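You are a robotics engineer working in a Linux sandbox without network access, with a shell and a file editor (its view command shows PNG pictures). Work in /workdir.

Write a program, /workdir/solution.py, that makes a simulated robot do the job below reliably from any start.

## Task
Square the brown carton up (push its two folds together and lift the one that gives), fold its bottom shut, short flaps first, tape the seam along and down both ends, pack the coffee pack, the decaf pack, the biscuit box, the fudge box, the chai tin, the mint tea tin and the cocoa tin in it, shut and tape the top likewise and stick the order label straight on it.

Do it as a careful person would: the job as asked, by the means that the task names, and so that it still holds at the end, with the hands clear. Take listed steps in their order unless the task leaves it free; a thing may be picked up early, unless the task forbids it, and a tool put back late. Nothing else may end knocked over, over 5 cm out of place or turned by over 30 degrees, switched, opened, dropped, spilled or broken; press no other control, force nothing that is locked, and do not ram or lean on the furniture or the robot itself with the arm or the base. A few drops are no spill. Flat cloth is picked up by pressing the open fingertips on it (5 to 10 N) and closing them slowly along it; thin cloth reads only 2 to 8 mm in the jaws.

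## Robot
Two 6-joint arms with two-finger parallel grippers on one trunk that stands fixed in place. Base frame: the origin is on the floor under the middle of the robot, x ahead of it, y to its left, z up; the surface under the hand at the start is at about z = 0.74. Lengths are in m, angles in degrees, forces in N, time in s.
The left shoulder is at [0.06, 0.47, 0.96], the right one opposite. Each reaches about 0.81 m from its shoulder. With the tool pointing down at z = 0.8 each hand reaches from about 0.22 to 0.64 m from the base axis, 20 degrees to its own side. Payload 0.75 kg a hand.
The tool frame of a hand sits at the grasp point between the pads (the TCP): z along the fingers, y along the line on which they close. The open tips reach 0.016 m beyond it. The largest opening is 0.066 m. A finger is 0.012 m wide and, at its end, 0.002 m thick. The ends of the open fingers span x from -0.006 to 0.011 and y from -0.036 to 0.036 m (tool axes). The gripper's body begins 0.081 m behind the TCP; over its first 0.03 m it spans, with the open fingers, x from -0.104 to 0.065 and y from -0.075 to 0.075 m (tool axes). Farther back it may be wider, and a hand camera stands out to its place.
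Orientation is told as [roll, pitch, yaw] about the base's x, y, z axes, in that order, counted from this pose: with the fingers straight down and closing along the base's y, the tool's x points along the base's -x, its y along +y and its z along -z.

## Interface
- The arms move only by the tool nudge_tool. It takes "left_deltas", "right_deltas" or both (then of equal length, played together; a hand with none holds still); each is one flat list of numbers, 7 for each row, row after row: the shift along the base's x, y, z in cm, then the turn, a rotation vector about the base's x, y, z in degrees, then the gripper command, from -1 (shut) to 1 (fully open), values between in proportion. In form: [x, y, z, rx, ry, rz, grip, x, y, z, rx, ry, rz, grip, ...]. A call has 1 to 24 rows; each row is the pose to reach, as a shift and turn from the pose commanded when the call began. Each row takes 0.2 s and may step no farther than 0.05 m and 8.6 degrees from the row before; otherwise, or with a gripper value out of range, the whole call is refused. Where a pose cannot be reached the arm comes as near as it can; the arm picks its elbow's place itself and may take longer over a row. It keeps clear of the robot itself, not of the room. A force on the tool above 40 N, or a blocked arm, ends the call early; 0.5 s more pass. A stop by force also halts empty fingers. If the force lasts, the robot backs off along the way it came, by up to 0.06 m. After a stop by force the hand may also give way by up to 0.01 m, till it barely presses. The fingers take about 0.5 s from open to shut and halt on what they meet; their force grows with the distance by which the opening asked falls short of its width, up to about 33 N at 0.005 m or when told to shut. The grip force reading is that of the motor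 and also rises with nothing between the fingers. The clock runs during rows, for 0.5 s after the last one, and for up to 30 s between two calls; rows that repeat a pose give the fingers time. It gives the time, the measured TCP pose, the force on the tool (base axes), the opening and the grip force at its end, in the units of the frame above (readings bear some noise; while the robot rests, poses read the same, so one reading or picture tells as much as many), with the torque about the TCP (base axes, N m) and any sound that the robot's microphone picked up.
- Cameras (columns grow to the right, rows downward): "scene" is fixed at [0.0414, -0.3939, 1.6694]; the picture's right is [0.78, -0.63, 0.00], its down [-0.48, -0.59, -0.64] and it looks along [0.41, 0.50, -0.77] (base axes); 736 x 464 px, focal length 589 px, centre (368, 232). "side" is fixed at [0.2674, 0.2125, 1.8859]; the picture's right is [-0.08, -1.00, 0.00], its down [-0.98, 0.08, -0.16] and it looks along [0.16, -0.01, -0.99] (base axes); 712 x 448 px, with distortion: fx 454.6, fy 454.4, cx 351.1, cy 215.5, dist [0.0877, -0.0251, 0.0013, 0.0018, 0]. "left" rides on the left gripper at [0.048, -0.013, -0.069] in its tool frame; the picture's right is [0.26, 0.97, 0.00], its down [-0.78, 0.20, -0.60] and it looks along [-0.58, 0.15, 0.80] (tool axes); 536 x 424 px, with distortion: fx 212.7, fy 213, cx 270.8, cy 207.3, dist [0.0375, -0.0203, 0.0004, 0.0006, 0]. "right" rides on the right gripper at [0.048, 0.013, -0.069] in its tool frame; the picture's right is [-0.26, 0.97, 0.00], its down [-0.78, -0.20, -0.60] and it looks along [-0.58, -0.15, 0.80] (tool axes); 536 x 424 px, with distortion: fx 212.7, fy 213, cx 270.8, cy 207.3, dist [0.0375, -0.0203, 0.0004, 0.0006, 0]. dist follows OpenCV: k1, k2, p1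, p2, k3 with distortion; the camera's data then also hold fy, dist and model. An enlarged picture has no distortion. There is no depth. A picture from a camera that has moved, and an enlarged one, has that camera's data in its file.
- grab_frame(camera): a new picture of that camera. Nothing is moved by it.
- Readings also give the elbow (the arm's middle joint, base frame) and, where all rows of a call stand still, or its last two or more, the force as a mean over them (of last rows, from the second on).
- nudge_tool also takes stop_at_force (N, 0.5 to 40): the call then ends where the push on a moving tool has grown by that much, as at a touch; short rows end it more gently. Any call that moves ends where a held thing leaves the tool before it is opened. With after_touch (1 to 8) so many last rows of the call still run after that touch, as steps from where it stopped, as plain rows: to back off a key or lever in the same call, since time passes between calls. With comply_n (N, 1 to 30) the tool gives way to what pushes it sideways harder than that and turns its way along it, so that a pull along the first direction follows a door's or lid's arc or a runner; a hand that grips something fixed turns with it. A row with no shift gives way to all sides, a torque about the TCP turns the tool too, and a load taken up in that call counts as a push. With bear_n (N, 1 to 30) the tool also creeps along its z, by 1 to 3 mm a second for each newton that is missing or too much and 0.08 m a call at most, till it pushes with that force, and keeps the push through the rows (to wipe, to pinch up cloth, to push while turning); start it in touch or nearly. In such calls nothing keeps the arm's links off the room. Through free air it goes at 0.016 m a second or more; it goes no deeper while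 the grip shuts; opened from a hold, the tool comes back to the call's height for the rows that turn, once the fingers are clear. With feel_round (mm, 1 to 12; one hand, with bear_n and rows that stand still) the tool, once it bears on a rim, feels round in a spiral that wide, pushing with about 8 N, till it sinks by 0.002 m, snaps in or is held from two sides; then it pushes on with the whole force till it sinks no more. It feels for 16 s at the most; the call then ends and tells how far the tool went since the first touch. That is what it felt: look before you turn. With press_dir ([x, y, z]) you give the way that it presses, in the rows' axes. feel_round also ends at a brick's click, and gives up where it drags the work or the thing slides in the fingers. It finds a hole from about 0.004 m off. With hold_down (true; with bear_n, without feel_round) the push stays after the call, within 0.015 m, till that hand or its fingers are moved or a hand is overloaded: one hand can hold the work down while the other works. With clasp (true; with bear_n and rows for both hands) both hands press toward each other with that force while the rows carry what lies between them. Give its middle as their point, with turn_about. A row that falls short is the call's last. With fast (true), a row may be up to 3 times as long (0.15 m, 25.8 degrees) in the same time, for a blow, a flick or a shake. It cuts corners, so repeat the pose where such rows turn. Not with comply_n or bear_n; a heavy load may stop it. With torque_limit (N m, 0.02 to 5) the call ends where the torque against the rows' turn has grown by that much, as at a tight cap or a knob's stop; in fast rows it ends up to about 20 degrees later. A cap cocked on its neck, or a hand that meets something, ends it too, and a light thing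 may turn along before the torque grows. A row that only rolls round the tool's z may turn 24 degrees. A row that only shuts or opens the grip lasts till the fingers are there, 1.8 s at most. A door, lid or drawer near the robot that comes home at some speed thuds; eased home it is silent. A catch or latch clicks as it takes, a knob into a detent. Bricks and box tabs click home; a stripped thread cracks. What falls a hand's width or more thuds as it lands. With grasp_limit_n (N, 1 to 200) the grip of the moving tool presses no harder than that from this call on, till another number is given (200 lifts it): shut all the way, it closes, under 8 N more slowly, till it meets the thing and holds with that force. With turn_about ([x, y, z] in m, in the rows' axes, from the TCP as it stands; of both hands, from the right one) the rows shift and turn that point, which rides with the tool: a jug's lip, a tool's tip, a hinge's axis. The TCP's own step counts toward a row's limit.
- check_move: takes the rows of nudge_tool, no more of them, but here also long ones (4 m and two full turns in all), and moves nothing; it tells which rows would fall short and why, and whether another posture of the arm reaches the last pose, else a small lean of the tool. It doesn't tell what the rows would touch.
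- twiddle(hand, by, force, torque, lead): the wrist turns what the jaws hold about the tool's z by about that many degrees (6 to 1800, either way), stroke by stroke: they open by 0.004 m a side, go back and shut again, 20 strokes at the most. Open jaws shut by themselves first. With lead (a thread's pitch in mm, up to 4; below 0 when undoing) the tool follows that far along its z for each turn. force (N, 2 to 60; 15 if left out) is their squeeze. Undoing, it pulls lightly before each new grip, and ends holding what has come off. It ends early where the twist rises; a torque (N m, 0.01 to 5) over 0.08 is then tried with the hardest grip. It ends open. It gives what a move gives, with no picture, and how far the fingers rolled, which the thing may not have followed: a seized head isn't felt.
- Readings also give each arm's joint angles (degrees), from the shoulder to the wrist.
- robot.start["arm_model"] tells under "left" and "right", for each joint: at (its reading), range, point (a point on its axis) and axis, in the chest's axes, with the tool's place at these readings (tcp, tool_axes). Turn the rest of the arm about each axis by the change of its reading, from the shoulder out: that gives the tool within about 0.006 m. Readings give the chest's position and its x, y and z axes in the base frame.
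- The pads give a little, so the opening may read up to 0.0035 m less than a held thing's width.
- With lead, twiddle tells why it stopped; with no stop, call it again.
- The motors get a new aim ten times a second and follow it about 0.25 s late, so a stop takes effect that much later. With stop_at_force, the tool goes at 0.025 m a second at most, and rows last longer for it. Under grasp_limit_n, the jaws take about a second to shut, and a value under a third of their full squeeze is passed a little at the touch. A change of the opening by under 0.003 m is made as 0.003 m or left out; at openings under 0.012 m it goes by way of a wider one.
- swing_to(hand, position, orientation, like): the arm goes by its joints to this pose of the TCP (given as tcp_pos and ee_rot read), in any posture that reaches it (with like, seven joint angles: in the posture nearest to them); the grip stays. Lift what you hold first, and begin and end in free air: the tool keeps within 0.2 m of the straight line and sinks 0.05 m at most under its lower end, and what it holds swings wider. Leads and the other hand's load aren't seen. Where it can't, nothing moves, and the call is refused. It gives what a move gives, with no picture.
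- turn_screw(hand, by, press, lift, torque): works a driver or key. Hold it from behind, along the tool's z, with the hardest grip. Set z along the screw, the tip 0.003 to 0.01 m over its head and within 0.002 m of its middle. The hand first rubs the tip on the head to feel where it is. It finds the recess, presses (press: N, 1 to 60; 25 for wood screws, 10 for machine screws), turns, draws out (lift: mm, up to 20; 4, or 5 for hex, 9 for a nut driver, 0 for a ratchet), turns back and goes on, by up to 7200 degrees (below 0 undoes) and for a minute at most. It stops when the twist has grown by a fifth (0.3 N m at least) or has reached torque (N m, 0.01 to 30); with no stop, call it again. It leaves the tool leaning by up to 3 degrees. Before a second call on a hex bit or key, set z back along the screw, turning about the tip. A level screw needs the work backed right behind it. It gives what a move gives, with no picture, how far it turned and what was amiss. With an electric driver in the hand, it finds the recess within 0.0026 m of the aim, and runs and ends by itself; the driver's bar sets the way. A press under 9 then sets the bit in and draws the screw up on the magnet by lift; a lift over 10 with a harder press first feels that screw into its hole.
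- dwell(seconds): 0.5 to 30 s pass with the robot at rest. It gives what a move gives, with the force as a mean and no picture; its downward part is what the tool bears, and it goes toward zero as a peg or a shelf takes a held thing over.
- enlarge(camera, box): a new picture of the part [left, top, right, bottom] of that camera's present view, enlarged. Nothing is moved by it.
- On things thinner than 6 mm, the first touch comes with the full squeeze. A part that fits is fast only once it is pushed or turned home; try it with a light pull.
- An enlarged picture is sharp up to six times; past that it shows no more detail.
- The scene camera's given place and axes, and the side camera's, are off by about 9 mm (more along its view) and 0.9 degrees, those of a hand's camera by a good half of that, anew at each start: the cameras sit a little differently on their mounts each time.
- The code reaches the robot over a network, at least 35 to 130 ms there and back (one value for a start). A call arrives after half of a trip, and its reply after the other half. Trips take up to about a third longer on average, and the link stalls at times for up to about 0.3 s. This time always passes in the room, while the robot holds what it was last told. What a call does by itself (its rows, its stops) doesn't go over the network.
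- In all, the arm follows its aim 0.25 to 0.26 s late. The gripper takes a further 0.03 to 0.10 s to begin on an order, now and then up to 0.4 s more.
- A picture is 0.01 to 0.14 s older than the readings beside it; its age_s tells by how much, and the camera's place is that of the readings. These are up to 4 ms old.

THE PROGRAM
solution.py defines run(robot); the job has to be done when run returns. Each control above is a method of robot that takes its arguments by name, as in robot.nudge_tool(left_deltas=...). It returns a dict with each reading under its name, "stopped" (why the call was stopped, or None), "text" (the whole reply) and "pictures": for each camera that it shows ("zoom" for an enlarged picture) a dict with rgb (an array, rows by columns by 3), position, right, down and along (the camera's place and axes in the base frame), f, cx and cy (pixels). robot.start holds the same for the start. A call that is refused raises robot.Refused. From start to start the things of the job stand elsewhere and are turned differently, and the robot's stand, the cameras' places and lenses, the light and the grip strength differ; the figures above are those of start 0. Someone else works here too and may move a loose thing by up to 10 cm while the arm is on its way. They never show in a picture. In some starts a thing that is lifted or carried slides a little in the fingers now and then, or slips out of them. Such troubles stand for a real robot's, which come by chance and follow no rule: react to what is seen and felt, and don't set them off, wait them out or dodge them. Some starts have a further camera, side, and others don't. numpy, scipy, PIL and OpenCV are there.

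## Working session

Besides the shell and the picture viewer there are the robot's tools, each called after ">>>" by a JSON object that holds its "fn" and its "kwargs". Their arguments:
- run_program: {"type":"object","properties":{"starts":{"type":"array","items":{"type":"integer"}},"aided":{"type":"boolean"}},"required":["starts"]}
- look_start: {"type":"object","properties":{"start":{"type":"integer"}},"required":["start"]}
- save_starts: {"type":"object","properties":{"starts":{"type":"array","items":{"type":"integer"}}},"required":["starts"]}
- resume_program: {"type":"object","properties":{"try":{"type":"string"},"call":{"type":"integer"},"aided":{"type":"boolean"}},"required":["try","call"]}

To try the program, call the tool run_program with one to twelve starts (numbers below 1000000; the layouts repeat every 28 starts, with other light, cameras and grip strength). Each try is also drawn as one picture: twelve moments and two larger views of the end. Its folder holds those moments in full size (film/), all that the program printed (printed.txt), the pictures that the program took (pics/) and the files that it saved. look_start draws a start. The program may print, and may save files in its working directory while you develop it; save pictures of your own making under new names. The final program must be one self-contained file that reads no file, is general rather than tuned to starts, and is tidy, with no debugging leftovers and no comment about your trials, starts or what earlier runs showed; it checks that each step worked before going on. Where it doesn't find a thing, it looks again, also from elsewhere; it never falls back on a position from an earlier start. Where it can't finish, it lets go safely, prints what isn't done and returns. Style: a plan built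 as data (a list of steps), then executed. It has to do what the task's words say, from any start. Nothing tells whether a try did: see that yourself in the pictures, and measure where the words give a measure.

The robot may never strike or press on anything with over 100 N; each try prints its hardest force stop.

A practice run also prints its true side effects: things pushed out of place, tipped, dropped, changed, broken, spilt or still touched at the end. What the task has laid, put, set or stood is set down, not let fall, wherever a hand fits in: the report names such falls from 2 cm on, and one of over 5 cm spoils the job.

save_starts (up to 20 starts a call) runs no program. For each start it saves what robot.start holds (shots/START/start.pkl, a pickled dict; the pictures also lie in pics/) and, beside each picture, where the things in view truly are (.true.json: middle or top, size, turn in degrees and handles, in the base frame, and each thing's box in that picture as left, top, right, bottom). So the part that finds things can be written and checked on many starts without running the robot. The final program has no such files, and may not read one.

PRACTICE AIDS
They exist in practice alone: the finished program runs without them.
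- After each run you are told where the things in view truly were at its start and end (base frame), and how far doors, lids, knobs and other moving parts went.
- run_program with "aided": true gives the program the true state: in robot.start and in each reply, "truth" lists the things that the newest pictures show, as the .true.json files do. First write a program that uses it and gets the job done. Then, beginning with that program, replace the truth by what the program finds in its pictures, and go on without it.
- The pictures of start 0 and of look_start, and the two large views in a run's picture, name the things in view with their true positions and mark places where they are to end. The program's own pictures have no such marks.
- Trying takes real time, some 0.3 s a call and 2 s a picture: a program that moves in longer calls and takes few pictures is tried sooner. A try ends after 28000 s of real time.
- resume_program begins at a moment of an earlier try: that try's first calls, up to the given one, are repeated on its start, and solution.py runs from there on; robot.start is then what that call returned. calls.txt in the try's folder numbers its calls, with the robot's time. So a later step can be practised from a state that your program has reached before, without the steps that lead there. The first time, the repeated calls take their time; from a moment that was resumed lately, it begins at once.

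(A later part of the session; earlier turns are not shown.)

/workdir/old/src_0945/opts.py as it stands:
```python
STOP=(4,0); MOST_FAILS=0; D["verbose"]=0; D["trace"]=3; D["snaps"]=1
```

```bash
cd /workdir; wc -l src/*.py; cat build.sh; cat src/opts.py; cat src/tape.py
```

```text
    83 src/calib.py
   244 src/core.py
   202 src/dev.py
   272 src/fold.py
   211 src/job.py
    69 src/label.py
     1 src/opts.py
   223 src/pack.py
    79 src/plan.py
   197 src/rig.py
   437 src/see.py
   143 src/tape.py
  2161 total
#!/bin/bash
# build.sh [final] : concatenates the sources into solution.py
cd /workdir; F="core see calib rig job fold tape pack label plan"; [ "$1" != final ] && F="$F dev opts"
for f in $F; do [ -f src/$f.py ] && { cat src/$f.py; echo; echo; }; done | sed -e :a -e '/^\n*$/{$d;N;ba' -e '}' > solution.py; python3 -m py_compile solution.py
STOP=(16,4); MOST_FAILS=0; D["verbose"]=1
# ---------------------------------------------------------------- the job: taping

GUN_HANDLE = vec(-0.052, -0.017, 0.029)
GUN_GRIP = Pose(GUN_HANDLE, tool_axes(lean(48, 0), -Y))
ROLLER = 0.012  # its radius


class HeldGun(Thing):
    """The gun in a hand; its state is how far it has slid and turned in the fingers."""

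    def __init__(self, gun, arm):
        super().__init__(gun.name, gun.parts, gun.blocks)
        self.gun, self.arm = gun, arm
        self.arrange(np.zeros(6))

    def arrange(self, state):
        self.state = np.array(state, float)
        self.arm.carry(self.gun, GUN_GRIP.inv() @ Pose(GUN_HANDLE + state[:3], from_turn(state[3:])) @ Pose(-GUN_HANDLE))
        self.pose = self.arm.pose @ self.arm.in_hand

    def hand_for(self, top, x, z, pitch):
        """The tool pose that has the gun upright over the seam, nose down by a pitch, with its roller at x, z."""
        return top @ Pose((x, 0, z), rot(Y, pitch) @ rot(X, 90)) @ Pose(-self.gun.contact) @ self.arm.in_hand.inv()


class Taper(Folder):
    """Works the tape gun."""

    def over_gun(self, pose):
        """The hand's poses, by height, over its pose at the lying gun; a little askew if the wrist can't turn so far."""
        over = lambda twist: lambda height: pose.turned(Z, twist).shifted(height * Z)
        return best_of([(less(ease(self.right, [over(twist)(0.09), over(twist)(0)], enough=3), abs(twist) / 10), over(twist))
                        for twist in range(-12, 13, 2)], "reach the gun")

    def take_gun(self):
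        rig, right, gun = self.rig, self.right, self.gun
        over = lambda height: self.over_gun(gun.pose @ GUN_GRIP)(height)
        self.approach(gun, lambda: ({right: [over(0.09), over(0.05)]}, None))
        rig.move(right, over(0.03), grip=jaws(0.052), speed=0.1)
        rig.move(right, over(0.0), speed=0.08)
        if not 0.017 < rig.grip(right, 0, hold=4, grasp_limit_n=200) < 0.027:
            raise Failed("the gun's handle isn't between the fingers")
        self.held, gun.on_table = HeldGun(gun, right), False
        rig.push(right, right.aim.shifted(0.08 * Z), speed=0.1)
        self.check_gun()

    def check_gun(self):
        """Sees how far the gun has slid and swung in the fingers."""
        views, held, fits = [self.rig.look(self.right)], self.held, []
        known = held.state
        for slide in (0, 0.008, -0.008, 0.016):
            for swing in (0, 7, -7, -14):
                held.arrange(known + vec(slide, 0, 0, 0, swing, 0))
                fits.append((refine(views, held, (0.01, 0.001, 0.005, 1.5, 8, 2)), held.state))
        fit, state = max(fits, key=lambda fit: fit[0])
        held.arrange(state if fit > 0.5 else known)
        if fit <= 0.5:
            raise Failed("the gun isn't in the hand as it should be")

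    def put_gun(self):
        """Lays the gun back where it was found."""
        rig, right, gun = self.rig, self.right, self.gun
        over = lambda height: self.over_gun(gun.pose @ Pose(-self.held.state[0] * X) @ GUN_GRIP)(height)
        for _ in range(3):
            if gun.on_table and np.all(np.abs(wrap(gun.state - self.gun_home)) < (0.02, 0.02, 15)):
                return
            if gun.on_table:
                self.take_gun()
            gun.arrange(self.gun_home)
            rig.travel({right: [over(0.06)]}, speed=0.15, spin=30)
            self.check_gun()
            rig.move(right, over(0.018), speed=0.1)
            rig.settle(right, within=0.003)
            self.set_down(right, over(0.002), 0.052)
            rig.move(right, right.aim.shifted(0.07 * Z), grip=1)
            if not self.confirm(gun, [rig.look(right)]):
                self.find(gun)
        raise Failed("the gun isn't back in its place")

    def roll(self, way, normal=Z, force=0.0, extra=0.0):
        """Rolls the gun through points (x, z, pitch) on a face of the carton; gives the extra load that keeps up the force."""
        rig, left, right, top = self.rig, self.left, self.right, self.carton.top
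        for point in way:
            push = -(force + extra) * top.R @ normal
            rig.follow({right: [self.held.hand_for(top, *point)], left: [self.holding]}, speed=0.06, spin=25, touching=self.arms,
                       loads={right: push, left: -16 * Z - 0.3 * push * vec(1, 1, 0)})
            extra = np.clip(extra + 0.5 * (force - right.felt() @ top.R @ normal), -0.3 * force, 0.3 * force + 4 * normal[2]) if force else 0.0
        return extra

    def hop(self, *way):
        """Takes the gun through the air to its next face."""
        self.rig.move(self.right, *[self.held.hand_for(self.carton.top, *point) for point in way], speed=0.08, spin=25)
        self.check_gun()
        self.rig.move(self.right, self.held.hand_for(self.carton.top, *way[-1]))
        self.rig.settle(self.right, within=0.003)

    def tape(self, far, near):
        """Runs the tape up the far end, along the seam and down the near end, so far on each, and cuts it there."""
        rig, left, right, top = self.rig, self.left, self.right, self.carton.top
        wall, along = LENGTH / 2 + BOARD + ROLLER, lambda *xs: [(x, ROLLER + BOARD / 2, np.interp(x, [-0.115, 0.115], [35, 60])) for x in xs]
        rig.travel({right: [self.held.hand_for(top, wall + 0.03, 0.0, 72)]}, speed=0.15, spin=30)
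        for force in (7, 8, 9.5):
            self.hop((wall + 0.02, -far, 76))
            rig.sounds.clear()
            self.roll([(wall, -far, 76), (wall, -far, 76), (wall, 0.02 - far, 75), (wall, -0.03, 73), (wall, -0.012, 70)], X, force)
            if "rip" in rig.sounds:
                break
            self.roll([(wall + 0.02, -0.012, 70)])
        else:
            raise Failed("the tape doesn't take on the far end")
        self.roll([(wall + 0.002, -0.004, 69)])
        self.hop((wall + 0.002, 0.022, 65), (0.112, 0.022, 60))
        extra = self.roll(along(0.11, 0.11, 0.085, 0.06, 0.04), Z, 9, 2)
        self.holding = top @ fingertip(vec(-0.02, 0.062, 0), tool_axes(lean(45, -90), -X))
        rig.move(left, left.aim.shifted(0.02 * Z), self.holding.shifted(0.03 * Z + 0.02 * top.R[:, 1]), self.holding.shifted(0.012 * Z), speed=0.1)
        self.roll(along(0.04, 0.01, -0.02, -0.05, -0.08, -0.104), Z, 9, extra)
        self.roll([(-0.116, 0.018, 34)])
        self.hop((-wall - 0.012, 0.018, 33), (-wall - 0.012, -0.014, 30))
        self.roll([(-wall, -0.014, 30), (-wall, -0.016, 30), (-wall, -0.032, 31), (-wall, -near, 35)], -X, 7)
        for pitch in (41, 47, 54, 60, 66):
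            if "snap" not in rig.sounds:
                self.roll([(-wall, -near, pitch)], -X, 4)
        self.roll([(-wall - 0.03, -near, 50)])
        rig.move(right, self.held.hand_for(top, -wall - 0.03, 0.04, 50), speed=0.1)
        if "snap" not in rig.sounds:
            raise Failed("the tape isn't cut")
        rig.move(left, left.aim.shifted(0.02 * Z), left.aim.back(0.08).shifted(0.03 * Z))

    def is_taped(self):
        """Whether the upper flaps lie shut, with tape along the seam and down both ends."""
        views, top = self.watch(), self.carton.top
        if not self.are_folded(LONG, 82) or taped_share(views, top, SEAM) < 0.85:
            return False
        for end in (1, -1):
            line = [(end * (LENGTH / 2 + BOARD), 0, z) for z in np.linspace(-0.012, -0.03, 7)]
            pose = self.rig.vantage(self.right, top @ line[3], [top @ vec(end * x, -y, z) for x, y, z in
                                                                ((0.25, 0.06, 0.12), (0.22, 0.1, 0.1), (0.2, 0.1, 0.16), (0.19, 0.15, 0.2))])
            if pose:
                self.rig.travel({self.right: [pose, pose]})
                views = [self.rig.look(self.right)]
            if taped_share(views, top, line) < 0.6:
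                return False
        return True
```

```bash
cd /workdir; cat src/core.py src/rig.py
```

```text
import math
from itertools import product
import numpy as np
import cv2
from scipy.spatial.transform import Rotation
from scipy.spatial import ConvexHull

# ---------------------------------------------------------------- geometry

X, Y, Z = np.eye(3)
DOWN = np.diag([-1.0, 1.0, -1.0])


def vec(*a):
    return np.array(a, float)


def unit(v):
    v = np.asarray(v, float)
    return v / np.linalg.norm(v)


def norm(v):
    return float(np.linalg.norm(v))


def from_turn(v):
    """The rotation of a rotation vector in degrees."""
    return cv2.Rodrigues(np.radians(v))[0]


def rot(axis, deg):
    return from_turn(unit(axis) * deg)


def turn_of(R):
    """The rotation vector of a rotation, in degrees."""
    return np.degrees(Rotation.from_matrix(R).as_rotvec())


def heading(deg):
    return vec(math.cos(math.radians(deg)), math.sin(math.radians(deg)), 0.0)


def wrap(deg, period=360.0):
    return (deg + period / 2) % period - period / 2


class Pose:
    """A rigid transform: a point and three axes (the columns of R)."""

    def __init__(self, p=(0, 0, 0), R=None):
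        self.p = np.array(p, float)
        self.R = np.eye(3) if R is None else np.array(R, float)

    def __matmul__(self, other):
        if isinstance(other, Pose):
            return Pose(self.p + self.R @ other.p, self.R @ other.R)
        return np.asarray(other, float) @ self.R.T + self.p

    def inv(self):
        return Pose(-self.R.T @ self.p, self.R.T)

    def shifted(self, d):
        return Pose(self.p + d, self.R)

    def back(self, distance):
        return self.shifted(-distance * self.R[:, 2])

    def turned(self, axis, deg, about=None):
        about = self.p if about is None else about
        Q = rot(axis, deg)
        return Pose(about + Q @ (self.p - about), Q @ self.R)

    def toward(self, other, t):
        return Pose(self.p + t * (other.p - self.p), from_turn(t * turn_of(other.R @ self.R.T)) @ self.R)

    def gap(self, other):
        return norm(other.p - self.p), norm(turn_of(other.R @ self.R.T))

    def is_near(self, other, distance, angle):
        return bool(np.all(np.array(self.gap(other)) < (distance, angle)))


def tool_axes(along, closing):
    """Tool axes with the fingers along one direction, closing as near as can be along another."""
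    z = unit(along)
    y = unit(closing - z * np.dot(closing, z))
    return np.column_stack([np.cross(y, z), y, z])


def lean(tilt, toward):
    """A direction tilted from straight down toward a heading."""
    return heading(toward) * math.sin(math.radians(tilt)) - Z * math.cos(math.radians(tilt))


def fingertip(point, axes, off=0.0):
    """The tool pose that has a fingertip, so far off the middle along the closing line, at a point."""
    return Pose(point - axes @ vec(0.0025, off, 0.016), axes)


def jaws(width):
    """The gripper command for an opening."""
    return float(np.clip(width / 0.033 - 1, -1, 1))


# ---------------------------------------------------------------- arms

UPPER_ARM, UPPER_BEND, FOREARM, HAND = 0.3059, 11.31, 0.300, 0.200
JOINT_DRAG = vec(0.13, 0.62, 0.40, 0.28, 0.18, 0.22)  # degrees by which friction holds each joint back
JOINT_STIFFNESS = vec(1.25, 5.5, 4.8, 1.0, 2.1, 0.8)  # N m for each degree
# the corners of the hand's rail, its two cameras and its motor, in tool axes
HAND_HULL = np.array([[x, y, z] for x in (-0.02, 0.02) for y in (-0.075, -0.04, 0.04, 0.075) for z in (-0.081, -0.111)]
                     + [[0.065, y, z] for y in (-0.025, 0.025) for z in (-0.06, -0.095)]
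                     + [[x, y, z] for x in (-0.104, -0.065) for y in (-0.025, 0.025) for z in (-0.095, -0.145)]
                     + [[x, y, z] for x in (-0.035, 0.035) for y in (-0.035, 0.035) for z in (-0.14, -0.19, -0.235)])
# balls (x, y, z, radius) that cover one finger, counted from its pad, and the rest of the hand, in tool axes
FINGER_BALLS = np.array([[0.0025, 0.001, 0.011, 0.006], [0.002, 0.006, -0.012, 0.010], [0, 0.011, -0.036, 0.014], [0, 0.015, -0.06, 0.019]])
HAND_BALLS = np.array([[0, y, -0.098, 0.026] for y in (-0.055, -0.02, 0.02, 0.055)]
                      + [[0.045, 0, -0.078, 0.028], [-0.082, 0, -0.12, 0.035], [-0.045, 0, -0.11, 0.02],
                         [0, 0, -0.14, 0.042], [0, 0, -0.19, 0.045], [0, 0, -0.22, 0.048]])
BEAM_FRONT, BEAM_TOP = 0.16, 0.85  # the beam that carries the arms
JOINT_RANGE = np.array([[-175, 175], [-104, 70], [2, 178], [-175, 175], [-105, 126], [-175, 175]], float)


class Arm:
    """One arm: its kinematics, its last reading and the pose that it is told to hold."""

    def __init__(self, name, start):
        self.name = name
        self.side = 1.0 if name == "left" else -1.0
        self.shoulder = np.array(start["arm_model"][name]["point"][1]) + start["chest position"]
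        self.offsets, self.lens = np.zeros(6), Pose()
        self.grey = self.clear = self.tips = None
        self.read(start)
        self.aim, self.sent = self.pose, self.told
        self.sag, self.sense, self.load = np.zeros(6), np.zeros(6), np.zeros(3)
        self.grip = 1.0 if self.opening > 0.06 else -1.0
        self.carry()

    def carry(self, thing=None, in_hand=None):
        """Notes what the hand holds and its pose in tool axes, and so its shape, its weight and the point that it pushes with."""
        self.holds, self.in_hand = thing, in_hand
        if thing:
            self.carried = np.column_stack([in_hand @ thing.balls[:, :3], thing.balls[:, 3]])
            self.weight, self.centre, self.contact = thing.weight, in_hand @ thing.centre, in_hand @ thing.contact
        else:
            self.carried, self.weight, self.centre, self.contact = np.zeros((0, 4)), 0.0, np.zeros(3), np.zeros(3)

    def read(self, reply):
        get = lambda key: reply[self.name + "_" + key]
        self.told = Pose(get("tcp_pos"), Rotation.from_euler("xyz", get("ee_rot"), degrees=True).as_matrix() @ DOWN)
        self.joints = np.delete(np.array(get("joint angles"), float), 2)
        self.pose = self.correction(self.joints) @ self.told
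        self.force = np.array(get("force"), float)
        self.torque = np.array(get("ft_torque"), float)
        self.opening = get("opening")

    def correction(self, q):
        """What the joints' offsets do to the tool's pose in this posture."""
        return self.chain(q + self.offsets)[2] @ self.chain(q)[2].inv()

    def posture(self, pose, near):
        """The joint readings, nearest to the given ones, at which the tool truly has this pose."""
        q = min(self.postures(pose)[0], key=lambda q: np.abs(wrap(q - near)).sum())
        return q - self.offsets

    def give(self, q, force):
        """By how much the joints give way when the tool pushes with a force and bears what it carries."""
        if not (force.any() or self.weight):
            return np.zeros(6)
        work = lambda tool: (tool @ self.contact) @ force + (tool @ self.centre)[2] * self.weight
        at = work(self.chain(q)[2])
        return vec(*[work(self.chain(q + step)[2]) - at for step in np.degrees(1e-4) * np.eye(6)]) / 1e-4 / JOINT_STIFFNESS

    def order(self, pose, force, before):
        """The pose to command, so that the tool truly gets to this one and pushes there with a force, and its posture."""
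        q = self.posture(pose, before)
        self.sense = np.clip(self.sense + wrap(q - before) / 0.1, -1, 1)
        lead = self.chain(q + JOINT_DRAG * self.sense + self.give(q, force))[2] @ self.chain(q + self.offsets)[2].inv()
        order = lead @ pose
        return Pose(order.p + self.sag[:3], from_turn(self.sag[3:]) @ order.R), q

    def learn_sag(self):
        """Takes what a free move fell short by as the arm's sag."""
        miss = np.r_[self.aim.p - self.pose.p, turn_of(self.aim.R @ self.pose.R.T)]
        most = vec(0.012, 0.012, 0.03, 6, 6, 6)
        self.sag = np.clip(self.sag + 0.8 * miss, -most, most)

    def felt(self):
        """The force on the point of contact, from the joints' torques less their friction and the weight carried."""
        q = self.joints + self.offsets
        tool = self.chain(q)[2]
        moved = [self.chain(q + step)[2] for step in np.degrees(1e-4) * np.eye(6)]
        rates = lambda point: np.array([other @ point - tool @ point for other in moved]) / 1e-4
        spins = np.radians([turn_of(other.R @ tool.R.T) for other in moved]) / 1e-4
        friction = JOINT_DRAG * JOINT_STIFFNESS
        torques = rates(np.zeros(3)) @ self.force + spins @ self.torque + rates(self.centre)[:, 2] * self.weight + friction * self.sense
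        trust = 1 / (friction * (1 - 0.7 * np.abs(self.sense)))
        return np.linalg.lstsq(np.vstack([rates(self.contact) * trust[:, None], np.eye(3) / 10]), np.r_[torques * trust, 0, 0, 0], rcond=None)[0]

    def slack(self, pose):
        """How many degrees (or thrice as many millimetres) the arm has to spare at this pose; below 0 it can't take it."""
        (q, _), span = self.postures(pose)
        hull = pose @ HAND_HULL
        beam = np.maximum(hull[:, 0] - BEAM_FRONT, hull[:, 2] - BEAM_TOP).min()
        return min((q - JOINT_RANGE[:, 0]).min(), (JOINT_RANGE[:, 1] - q).min(), q[4] - 8,
                   (UPPER_ARM + FOREARM - 0.003 - span) / 0.003, beam / 0.003)

    def chain(self, q):
        """The elbow, the wrist and the tool pose at these joint angles."""
        base = rot(Z, -self.side * q[0])
        elbow = self.shoulder + base @ rot(Y, q[1] + UPPER_BEND) @ Z * UPPER_ARM
        fore = base @ rot(Y, q[1] + q[2])
        wrist = elbow + fore @ Z * FOREARM
        R = fore @ rot(Z, -self.side * q[3]) @ rot(Y, q[4]) @ rot(Z, -self.side * q[5])
        return elbow, wrist, Pose(wrist + R @ Z * HAND, R)

    def balls(self, q, opening, laden=True):
        """Balls that cover the arm at these joint angles, and what it carries."""
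        elbow, wrist, tool = self.chain(q)
        finger = FINGER_BALLS + vec(0, opening / 2, 0, 0)
        hand = np.vstack([finger, finger * vec(1, -1, 1, 1), HAND_BALLS] + [self.carried] * laden)
        share = np.linspace(0.2, 1, 5)[:, None]
        links = np.vstack([self.shoulder + share * (elbow - self.shoulder), wrist + share * (elbow - wrist)])
        return np.vstack([tool @ hand[:, :3], links]), np.r_[hand[:, 3], np.full(len(links), 0.045)]

    def postures(self, pose):
        """The two sets of joint angles (elbow up) that give a tool pose, and how far the wrist is stretched out."""
        w = pose.p - pose.R[:, 2] * HAND - self.shoulder
        span = norm(w)
        d = min(max(span, 0.05), UPPER_ARM + FOREARM - 1e-6)
        yaw = math.degrees(math.atan2(w[1], w[0]))
        lean = math.degrees(math.atan2(math.hypot(w[0], w[1]), w[2]))
        inner = math.degrees(math.acos((UPPER_ARM ** 2 + d * d - FOREARM ** 2) / (2 * UPPER_ARM * d)))
        bend = math.degrees(math.acos((d * d - UPPER_ARM ** 2 - FOREARM ** 2) / (2 * UPPER_ARM * FOREARM)))
        q1, q2 = lean - inner - UPPER_BEND, bend + UPPER_BEND
        M = (rot(Z, yaw) @ rot(Y, q1 + q2)).T @ pose.R
        b = math.degrees(math.acos(min(1.0, max(-1.0, M[2, 2]))))
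        a = math.degrees(math.atan2(M[1, 2], M[0, 2]))
        c = math.degrees(math.atan2(M[2, 1], -M[2, 0]))
        s = -self.side
        return [vec(s * yaw, q1, q2, wrap(s * a), b, wrap(s * c)),
                vec(s * yaw, q1, q2, wrap(s * a + 180), -b, wrap(s * c + 180))], span
# ---------------------------------------------------------------- moving

ROW_TIME, MOST_ROWS, ROW_LIMIT = 0.2, 24, vec(0.049, 8.5)
JOINT_SWEEP = vec(1, 1, 1, 0.6, 0.6, 0.55)  # how much each joint moves the hand, by comparison
EASY_RANGE = np.array([[-90, 110], [-60, 62], [50, 160], [-165, 165], [15, 118], [-168, 168]], float)


class Failed(Exception):
    """A step can't be done."""


class Rig:
    """Moves the two arms along paths of absolute poses."""

    def __init__(self, robot, obstacles):
        self.robot, self.obstacles = robot, obstacles
        self.left, self.right = Arm("left", robot.start), Arm("right", robot.start)
        self.arms = [self.left, self.right]
        self.reply, self.sounds = robot.start, []

    def take(self, reply):
        """Takes in the readings and sounds of a reply; fails if the call was cut short."""
        self.reply = reply
        self.sounds += [sound for line in reply["text"].splitlines() if line.startswith("heard:") for sound in line[6:].replace(",", " ").split()]
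        for arm in self.arms:
            arm.read(reply)
        stopped = reply.get("stopped") or ("a pose was out of reach" if "out of reach" in reply["text"] else None)
        if stopped:
            for arm in self.arms:
                arm.aim, arm.sent, arm.sense, arm.load = arm.pose, arm.told, np.zeros(6), np.zeros(3)
            raise Failed(stopped)

    def other(self, arm):
        return self.arms[arm is self.left]

    def wait(self, seconds):
        self.take(self.robot.dwell(seconds=seconds))

    def play(self, rows, touching=(), **options):
        """Plays {arm: [(pose, grip, force), ...]}, all of one length."""
        orders = {}
        for arm, own in rows.items():
            q, orders[arm] = arm.posture(arm.aim if arm in touching else arm.pose, arm.joints), [arm.sent]
            for pose, _, force in own:
                order, q = arm.order(pose, force, q)
                orders[arm].append(order)
        steps = []
        for k in range(len(own)):
            n = math.ceil(max((np.array(o[k].gap(o[k + 1])) / ROW_LIMIT).max() for o in orders.values()) + 1e-9)
            steps += [(k, (i + 1) / n) for i in range(n)]
        size = math.ceil(len(steps) / math.ceil(len(steps) / MOST_ROWS))
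        for first in range(0, len(steps), size):
            args = dict(options)
            for arm, own in rows.items():
                numbers = args[arm.name + "_deltas"] = []
                for k, share in steps[first:first + size]:
                    order = orders[arm][k].toward(orders[arm][k + 1], share)
                    numbers += map(float, [*(100 * (order.p - arm.sent.p)), *turn_of(order.R @ arm.sent.R.T), own[k][1]])
                arm.sent, (arm.aim, arm.grip, arm.load) = order, own[k]
            self.take(self.robot.nudge_tool(**args))
        for arm in rows:
            if arm not in touching:
                arm.learn_sag()

    def follow(self, paths, speed=0.2, spin=40.0, grips=None, loads=None, hold=0, **options):
        """Moves arms in step through {arm: [pose, ...]}, at so many m/s and degrees/s at most.

        `loads` gives the force with which an arm is to push, for all of its poses or for each; the others let up.
        """
        rows = {arm: [] for arm in paths}
        legs = max(len(p) for p in paths.values())
        filled = lambda first, rest: [first] + list(rest) + [rest[-1]] * (legs - len(rest))
        way = {arm: filled(arm.aim, p) for arm, p in paths.items()}
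        load = {arm: filled(arm.load, np.atleast_2d((loads or {}).get(arm, np.zeros(3)))) for arm in paths}
        for k in range(legs):
            gaps = np.array([[*way[arm][k].gap(way[arm][k + 1]), norm(load[arm][k + 1] - load[arm][k])] for arm in paths])
            n = max(1, math.ceil((gaps / vec(speed, spin, 15.0)).max() / ROW_TIME - 1e-6))
            for arm in paths:
                grip = (grips or {}).get(arm, arm.grip)
                rows[arm] += [(way[arm][k].toward(way[arm][k + 1], t), grip, (1 - t) * load[arm][k] + t * load[arm][k + 1])
                              for t in np.arange(1, n + 1) / n]
        for r in rows.values():
            r += [r[-1]] * hold
        self.play(rows, **options)

    def move(self, arm, *poses, grip=None, load=None, **options):
        self.follow({arm: poses}, grips={} if grip is None else {arm: grip}, loads={} if load is None else {arm: load}, **options)

    def push(self, arm, *poses, speed=0.05, **options):
        """A move in touch with something."""
        self.move(arm, *poses, speed=speed, touching=[arm], **options)

    def settle(self, *arms, within=0.0015):
        """Trims free arms onto their aims."""
        for _ in range(3):
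            off = [arm for arm in arms if norm(arm.aim.p - arm.pose.p) > within]
            if off:
                self.follow({arm: [arm.aim] for arm in off})

    def grip(self, arm, width, hold=3, **options):
        """Opens or shuts the jaws where they are; gives the opening that they reach."""
        self.push(arm, arm.aim, grip=jaws(width), load=arm.load, hold=hold, **options)
        return arm.opening

    def clearance(self, arm, opening, blocks=None):
        """A function that gives the free room round an arm at some joint angles, or at a pose.

        That is for the bare arm among some blocks, or else for the arm and its load among all there is.
        """
        other = self.other(arm)
        others, radii = (np.zeros((0, 3)), np.zeros(0)) if blocks else other.balls(other.joints + other.offsets, other.opening)
        at, axes, half = (np.array(part) for part in zip(*[(pose.p, pose.R, np.array(size) / 2) for pose, size in blocks or self.obstacles()]))

        def room(q):
            points, own = arm.balls(arm.postures(q)[0][0] if isinstance(q, Pose) else q, opening, not blocks)
            beyond = np.abs((points - at[:, None]) @ axes) - half[:, None]
            apart = np.linalg.norm(np.maximum(beyond, 0), axis=2) + np.minimum(beyond.max(2), 0)
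            between = np.linalg.norm(points - others[:, None], axis=2) - radii[:, None] - 0.01
            return (np.vstack([apart, between]) - own).min()
        return room

    def route(self, arm, pose, opening, margin=0.025):
        """Joint angles along a free way to a pose, straight in the joint angles but for a detour or two; nothing if there is none."""
        room = self.clearance(arm, opening)
        first, last = arm.posture(arm.aim, arm.joints) + arm.offsets, arm.postures(pose)[0][0]
        ends = [(q, room(q) - 0.002) for q in (first, last)]
        steps = lambda a, b, size: np.linspace(a, b, 1 + math.ceil(np.abs((b - a) * JOINT_SWEEP).max() / size + 1e-6))[1:]
        needed = lambda q: min(margin, *[spare + 0.0008 * max(0, np.abs((q - end) * JOINT_SWEEP).max() - 3) for end, spare in ends])
        free = lambda a, b: all(room(q) > needed(q) for size in (12, 2.5) for q in steps(a, b, size))
        length = lambda way: np.linalg.norm(np.diff(way, axis=0) * JOINT_SWEEP, axis=1).sum()
        dice = np.random.default_rng(0)
        detour = lambda t, spread: np.clip(first + t * (last - first) + dice.normal(0, spread, 6) * vec(1, 1, 1, 1.3, 1.3, 2), *EASY_RANGE.T)
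        ways = [[first, last]] + sorted(([first, detour(dice.random(), dice.uniform(5, 30)), last] for _ in range(300)), key=length)
        ways += sorted(([first, detour(0.1, 20), detour(0.9, 20), last] for _ in range(600)), key=length)
        for way in ways:
            if all(room(q) > margin for q in way[1:-1]) and all(free(a, b) for a, b in zip(way, way[1:])):
                return np.vstack([first] + [steps(a, b, 1) for a, b in zip(way, way[1:])])
        return None

    def travel(self, paths, grip=None, speed=0.22, spin=40.0):
        """Takes arms clear of everything to the first poses of {arm: [pose, ...]}, and straight on through the others."""
        opening = lambda arm: max(arm.opening, 0.033 * (1 + (-1 if grip is None else grip)))
        ways = {arm: self.route(arm, path[0], opening(arm)) for arm, path in paths.items()}
        blocked = [arm for arm in ways if ways[arm] is None]
        if len(blocked) == len(ways):
            raise Failed("the %s hand has no free way" % blocked[0].name)
        ways = {arm: paced(arm, way, 0.9 * ROW_TIME * vec(speed, spin)) for arm, way in ways.items() if arm not in blocked}
        if blocked or (len(ways) == 2 and meet(ways)):
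            for arm in sorted(paths, key=lambda arm: arm in blocked):
                self.travel({arm: paths[arm]}, grip, speed, spin)
        else:
            self.follow({arm: [arm.chain(q)[2] for q in way[:-1]] + list(paths[arm]) for arm, way in ways.items()},
                        speed, spin, {} if grip is None else dict.fromkeys(ways, grip))

    def vantage(self, arm, target, eyes):
        """The handiest pose that has an arm's camera look at a target from one of some places, the first ones by choice."""
        room, options = self.clearance(arm, 0.066), []
        for rank, eye in enumerate(eyes):
            for roll in range(0, 360, 20):
                axes = tool_axes(target - eye, heading(roll)) @ rot(Y, 12)
                pose = Pose(eye - axes @ vec(0.048, -0.013 * arm.side, -0.069), axes)
                q, slack = arm.postures(pose)[0][0], arm.slack(pose)
                if slack > 3:
                    options.append((25 * rank + norm((q - arm.joints) * JOINT_SWEEP) / 2 - 2 * min(slack, 15), pose))
        for _, pose in sorted(options, key=lambda option: option[0]):
            if room(pose) > 0.03:
                return pose
        return None

    def look(self, arm):
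        view = View(self.robot.grab_frame(camera=arm.name)["pictures"][arm.name], arm)
        if arm.grey is not None:
            view.balance(arm.grey)
            view.clear = arm.clear
        return view


def gap_to(blocks, points):
    """How near some points come to some blocks."""
    return min(np.linalg.norm(np.maximum(np.abs(pose.inv() @ np.array(points)) - np.array(size) / 2, 0), axis=1).min() for pose, size in blocks)


def paced(arm, way, most):
    """Thins out the joint angles of a way, so that each step moves and turns the tool by about so much."""
    poses = [arm.chain(q)[2] for q in way]
    sizes = np.maximum([(np.array(a.gap(b)) / most).max() for a, b in zip(poses, poses[1:])], np.abs(np.diff(way, axis=0)).max(1) / 12)
    done = np.r_[0, np.cumsum(sizes)]
    return np.column_stack([np.interp(np.linspace(0, done[-1], math.ceil(done[-1] + 1e-6) + 1)[1:], done, joint) for joint in way.T])


def meet(ways):
    """Whether two arms come near each other when they go their ways in step."""
    for k in range(max(map(len, ways.values()))):
        (a, ra), (b, rb) = (arm.balls(way[min(k, len(way) - 1)], 0.066) for arm, way in ways.items())
        if (np.linalg.norm(a[:, None] - b, axis=2) - ra[:, None] - rb).min() < 0.03:
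            return True
    return False
```

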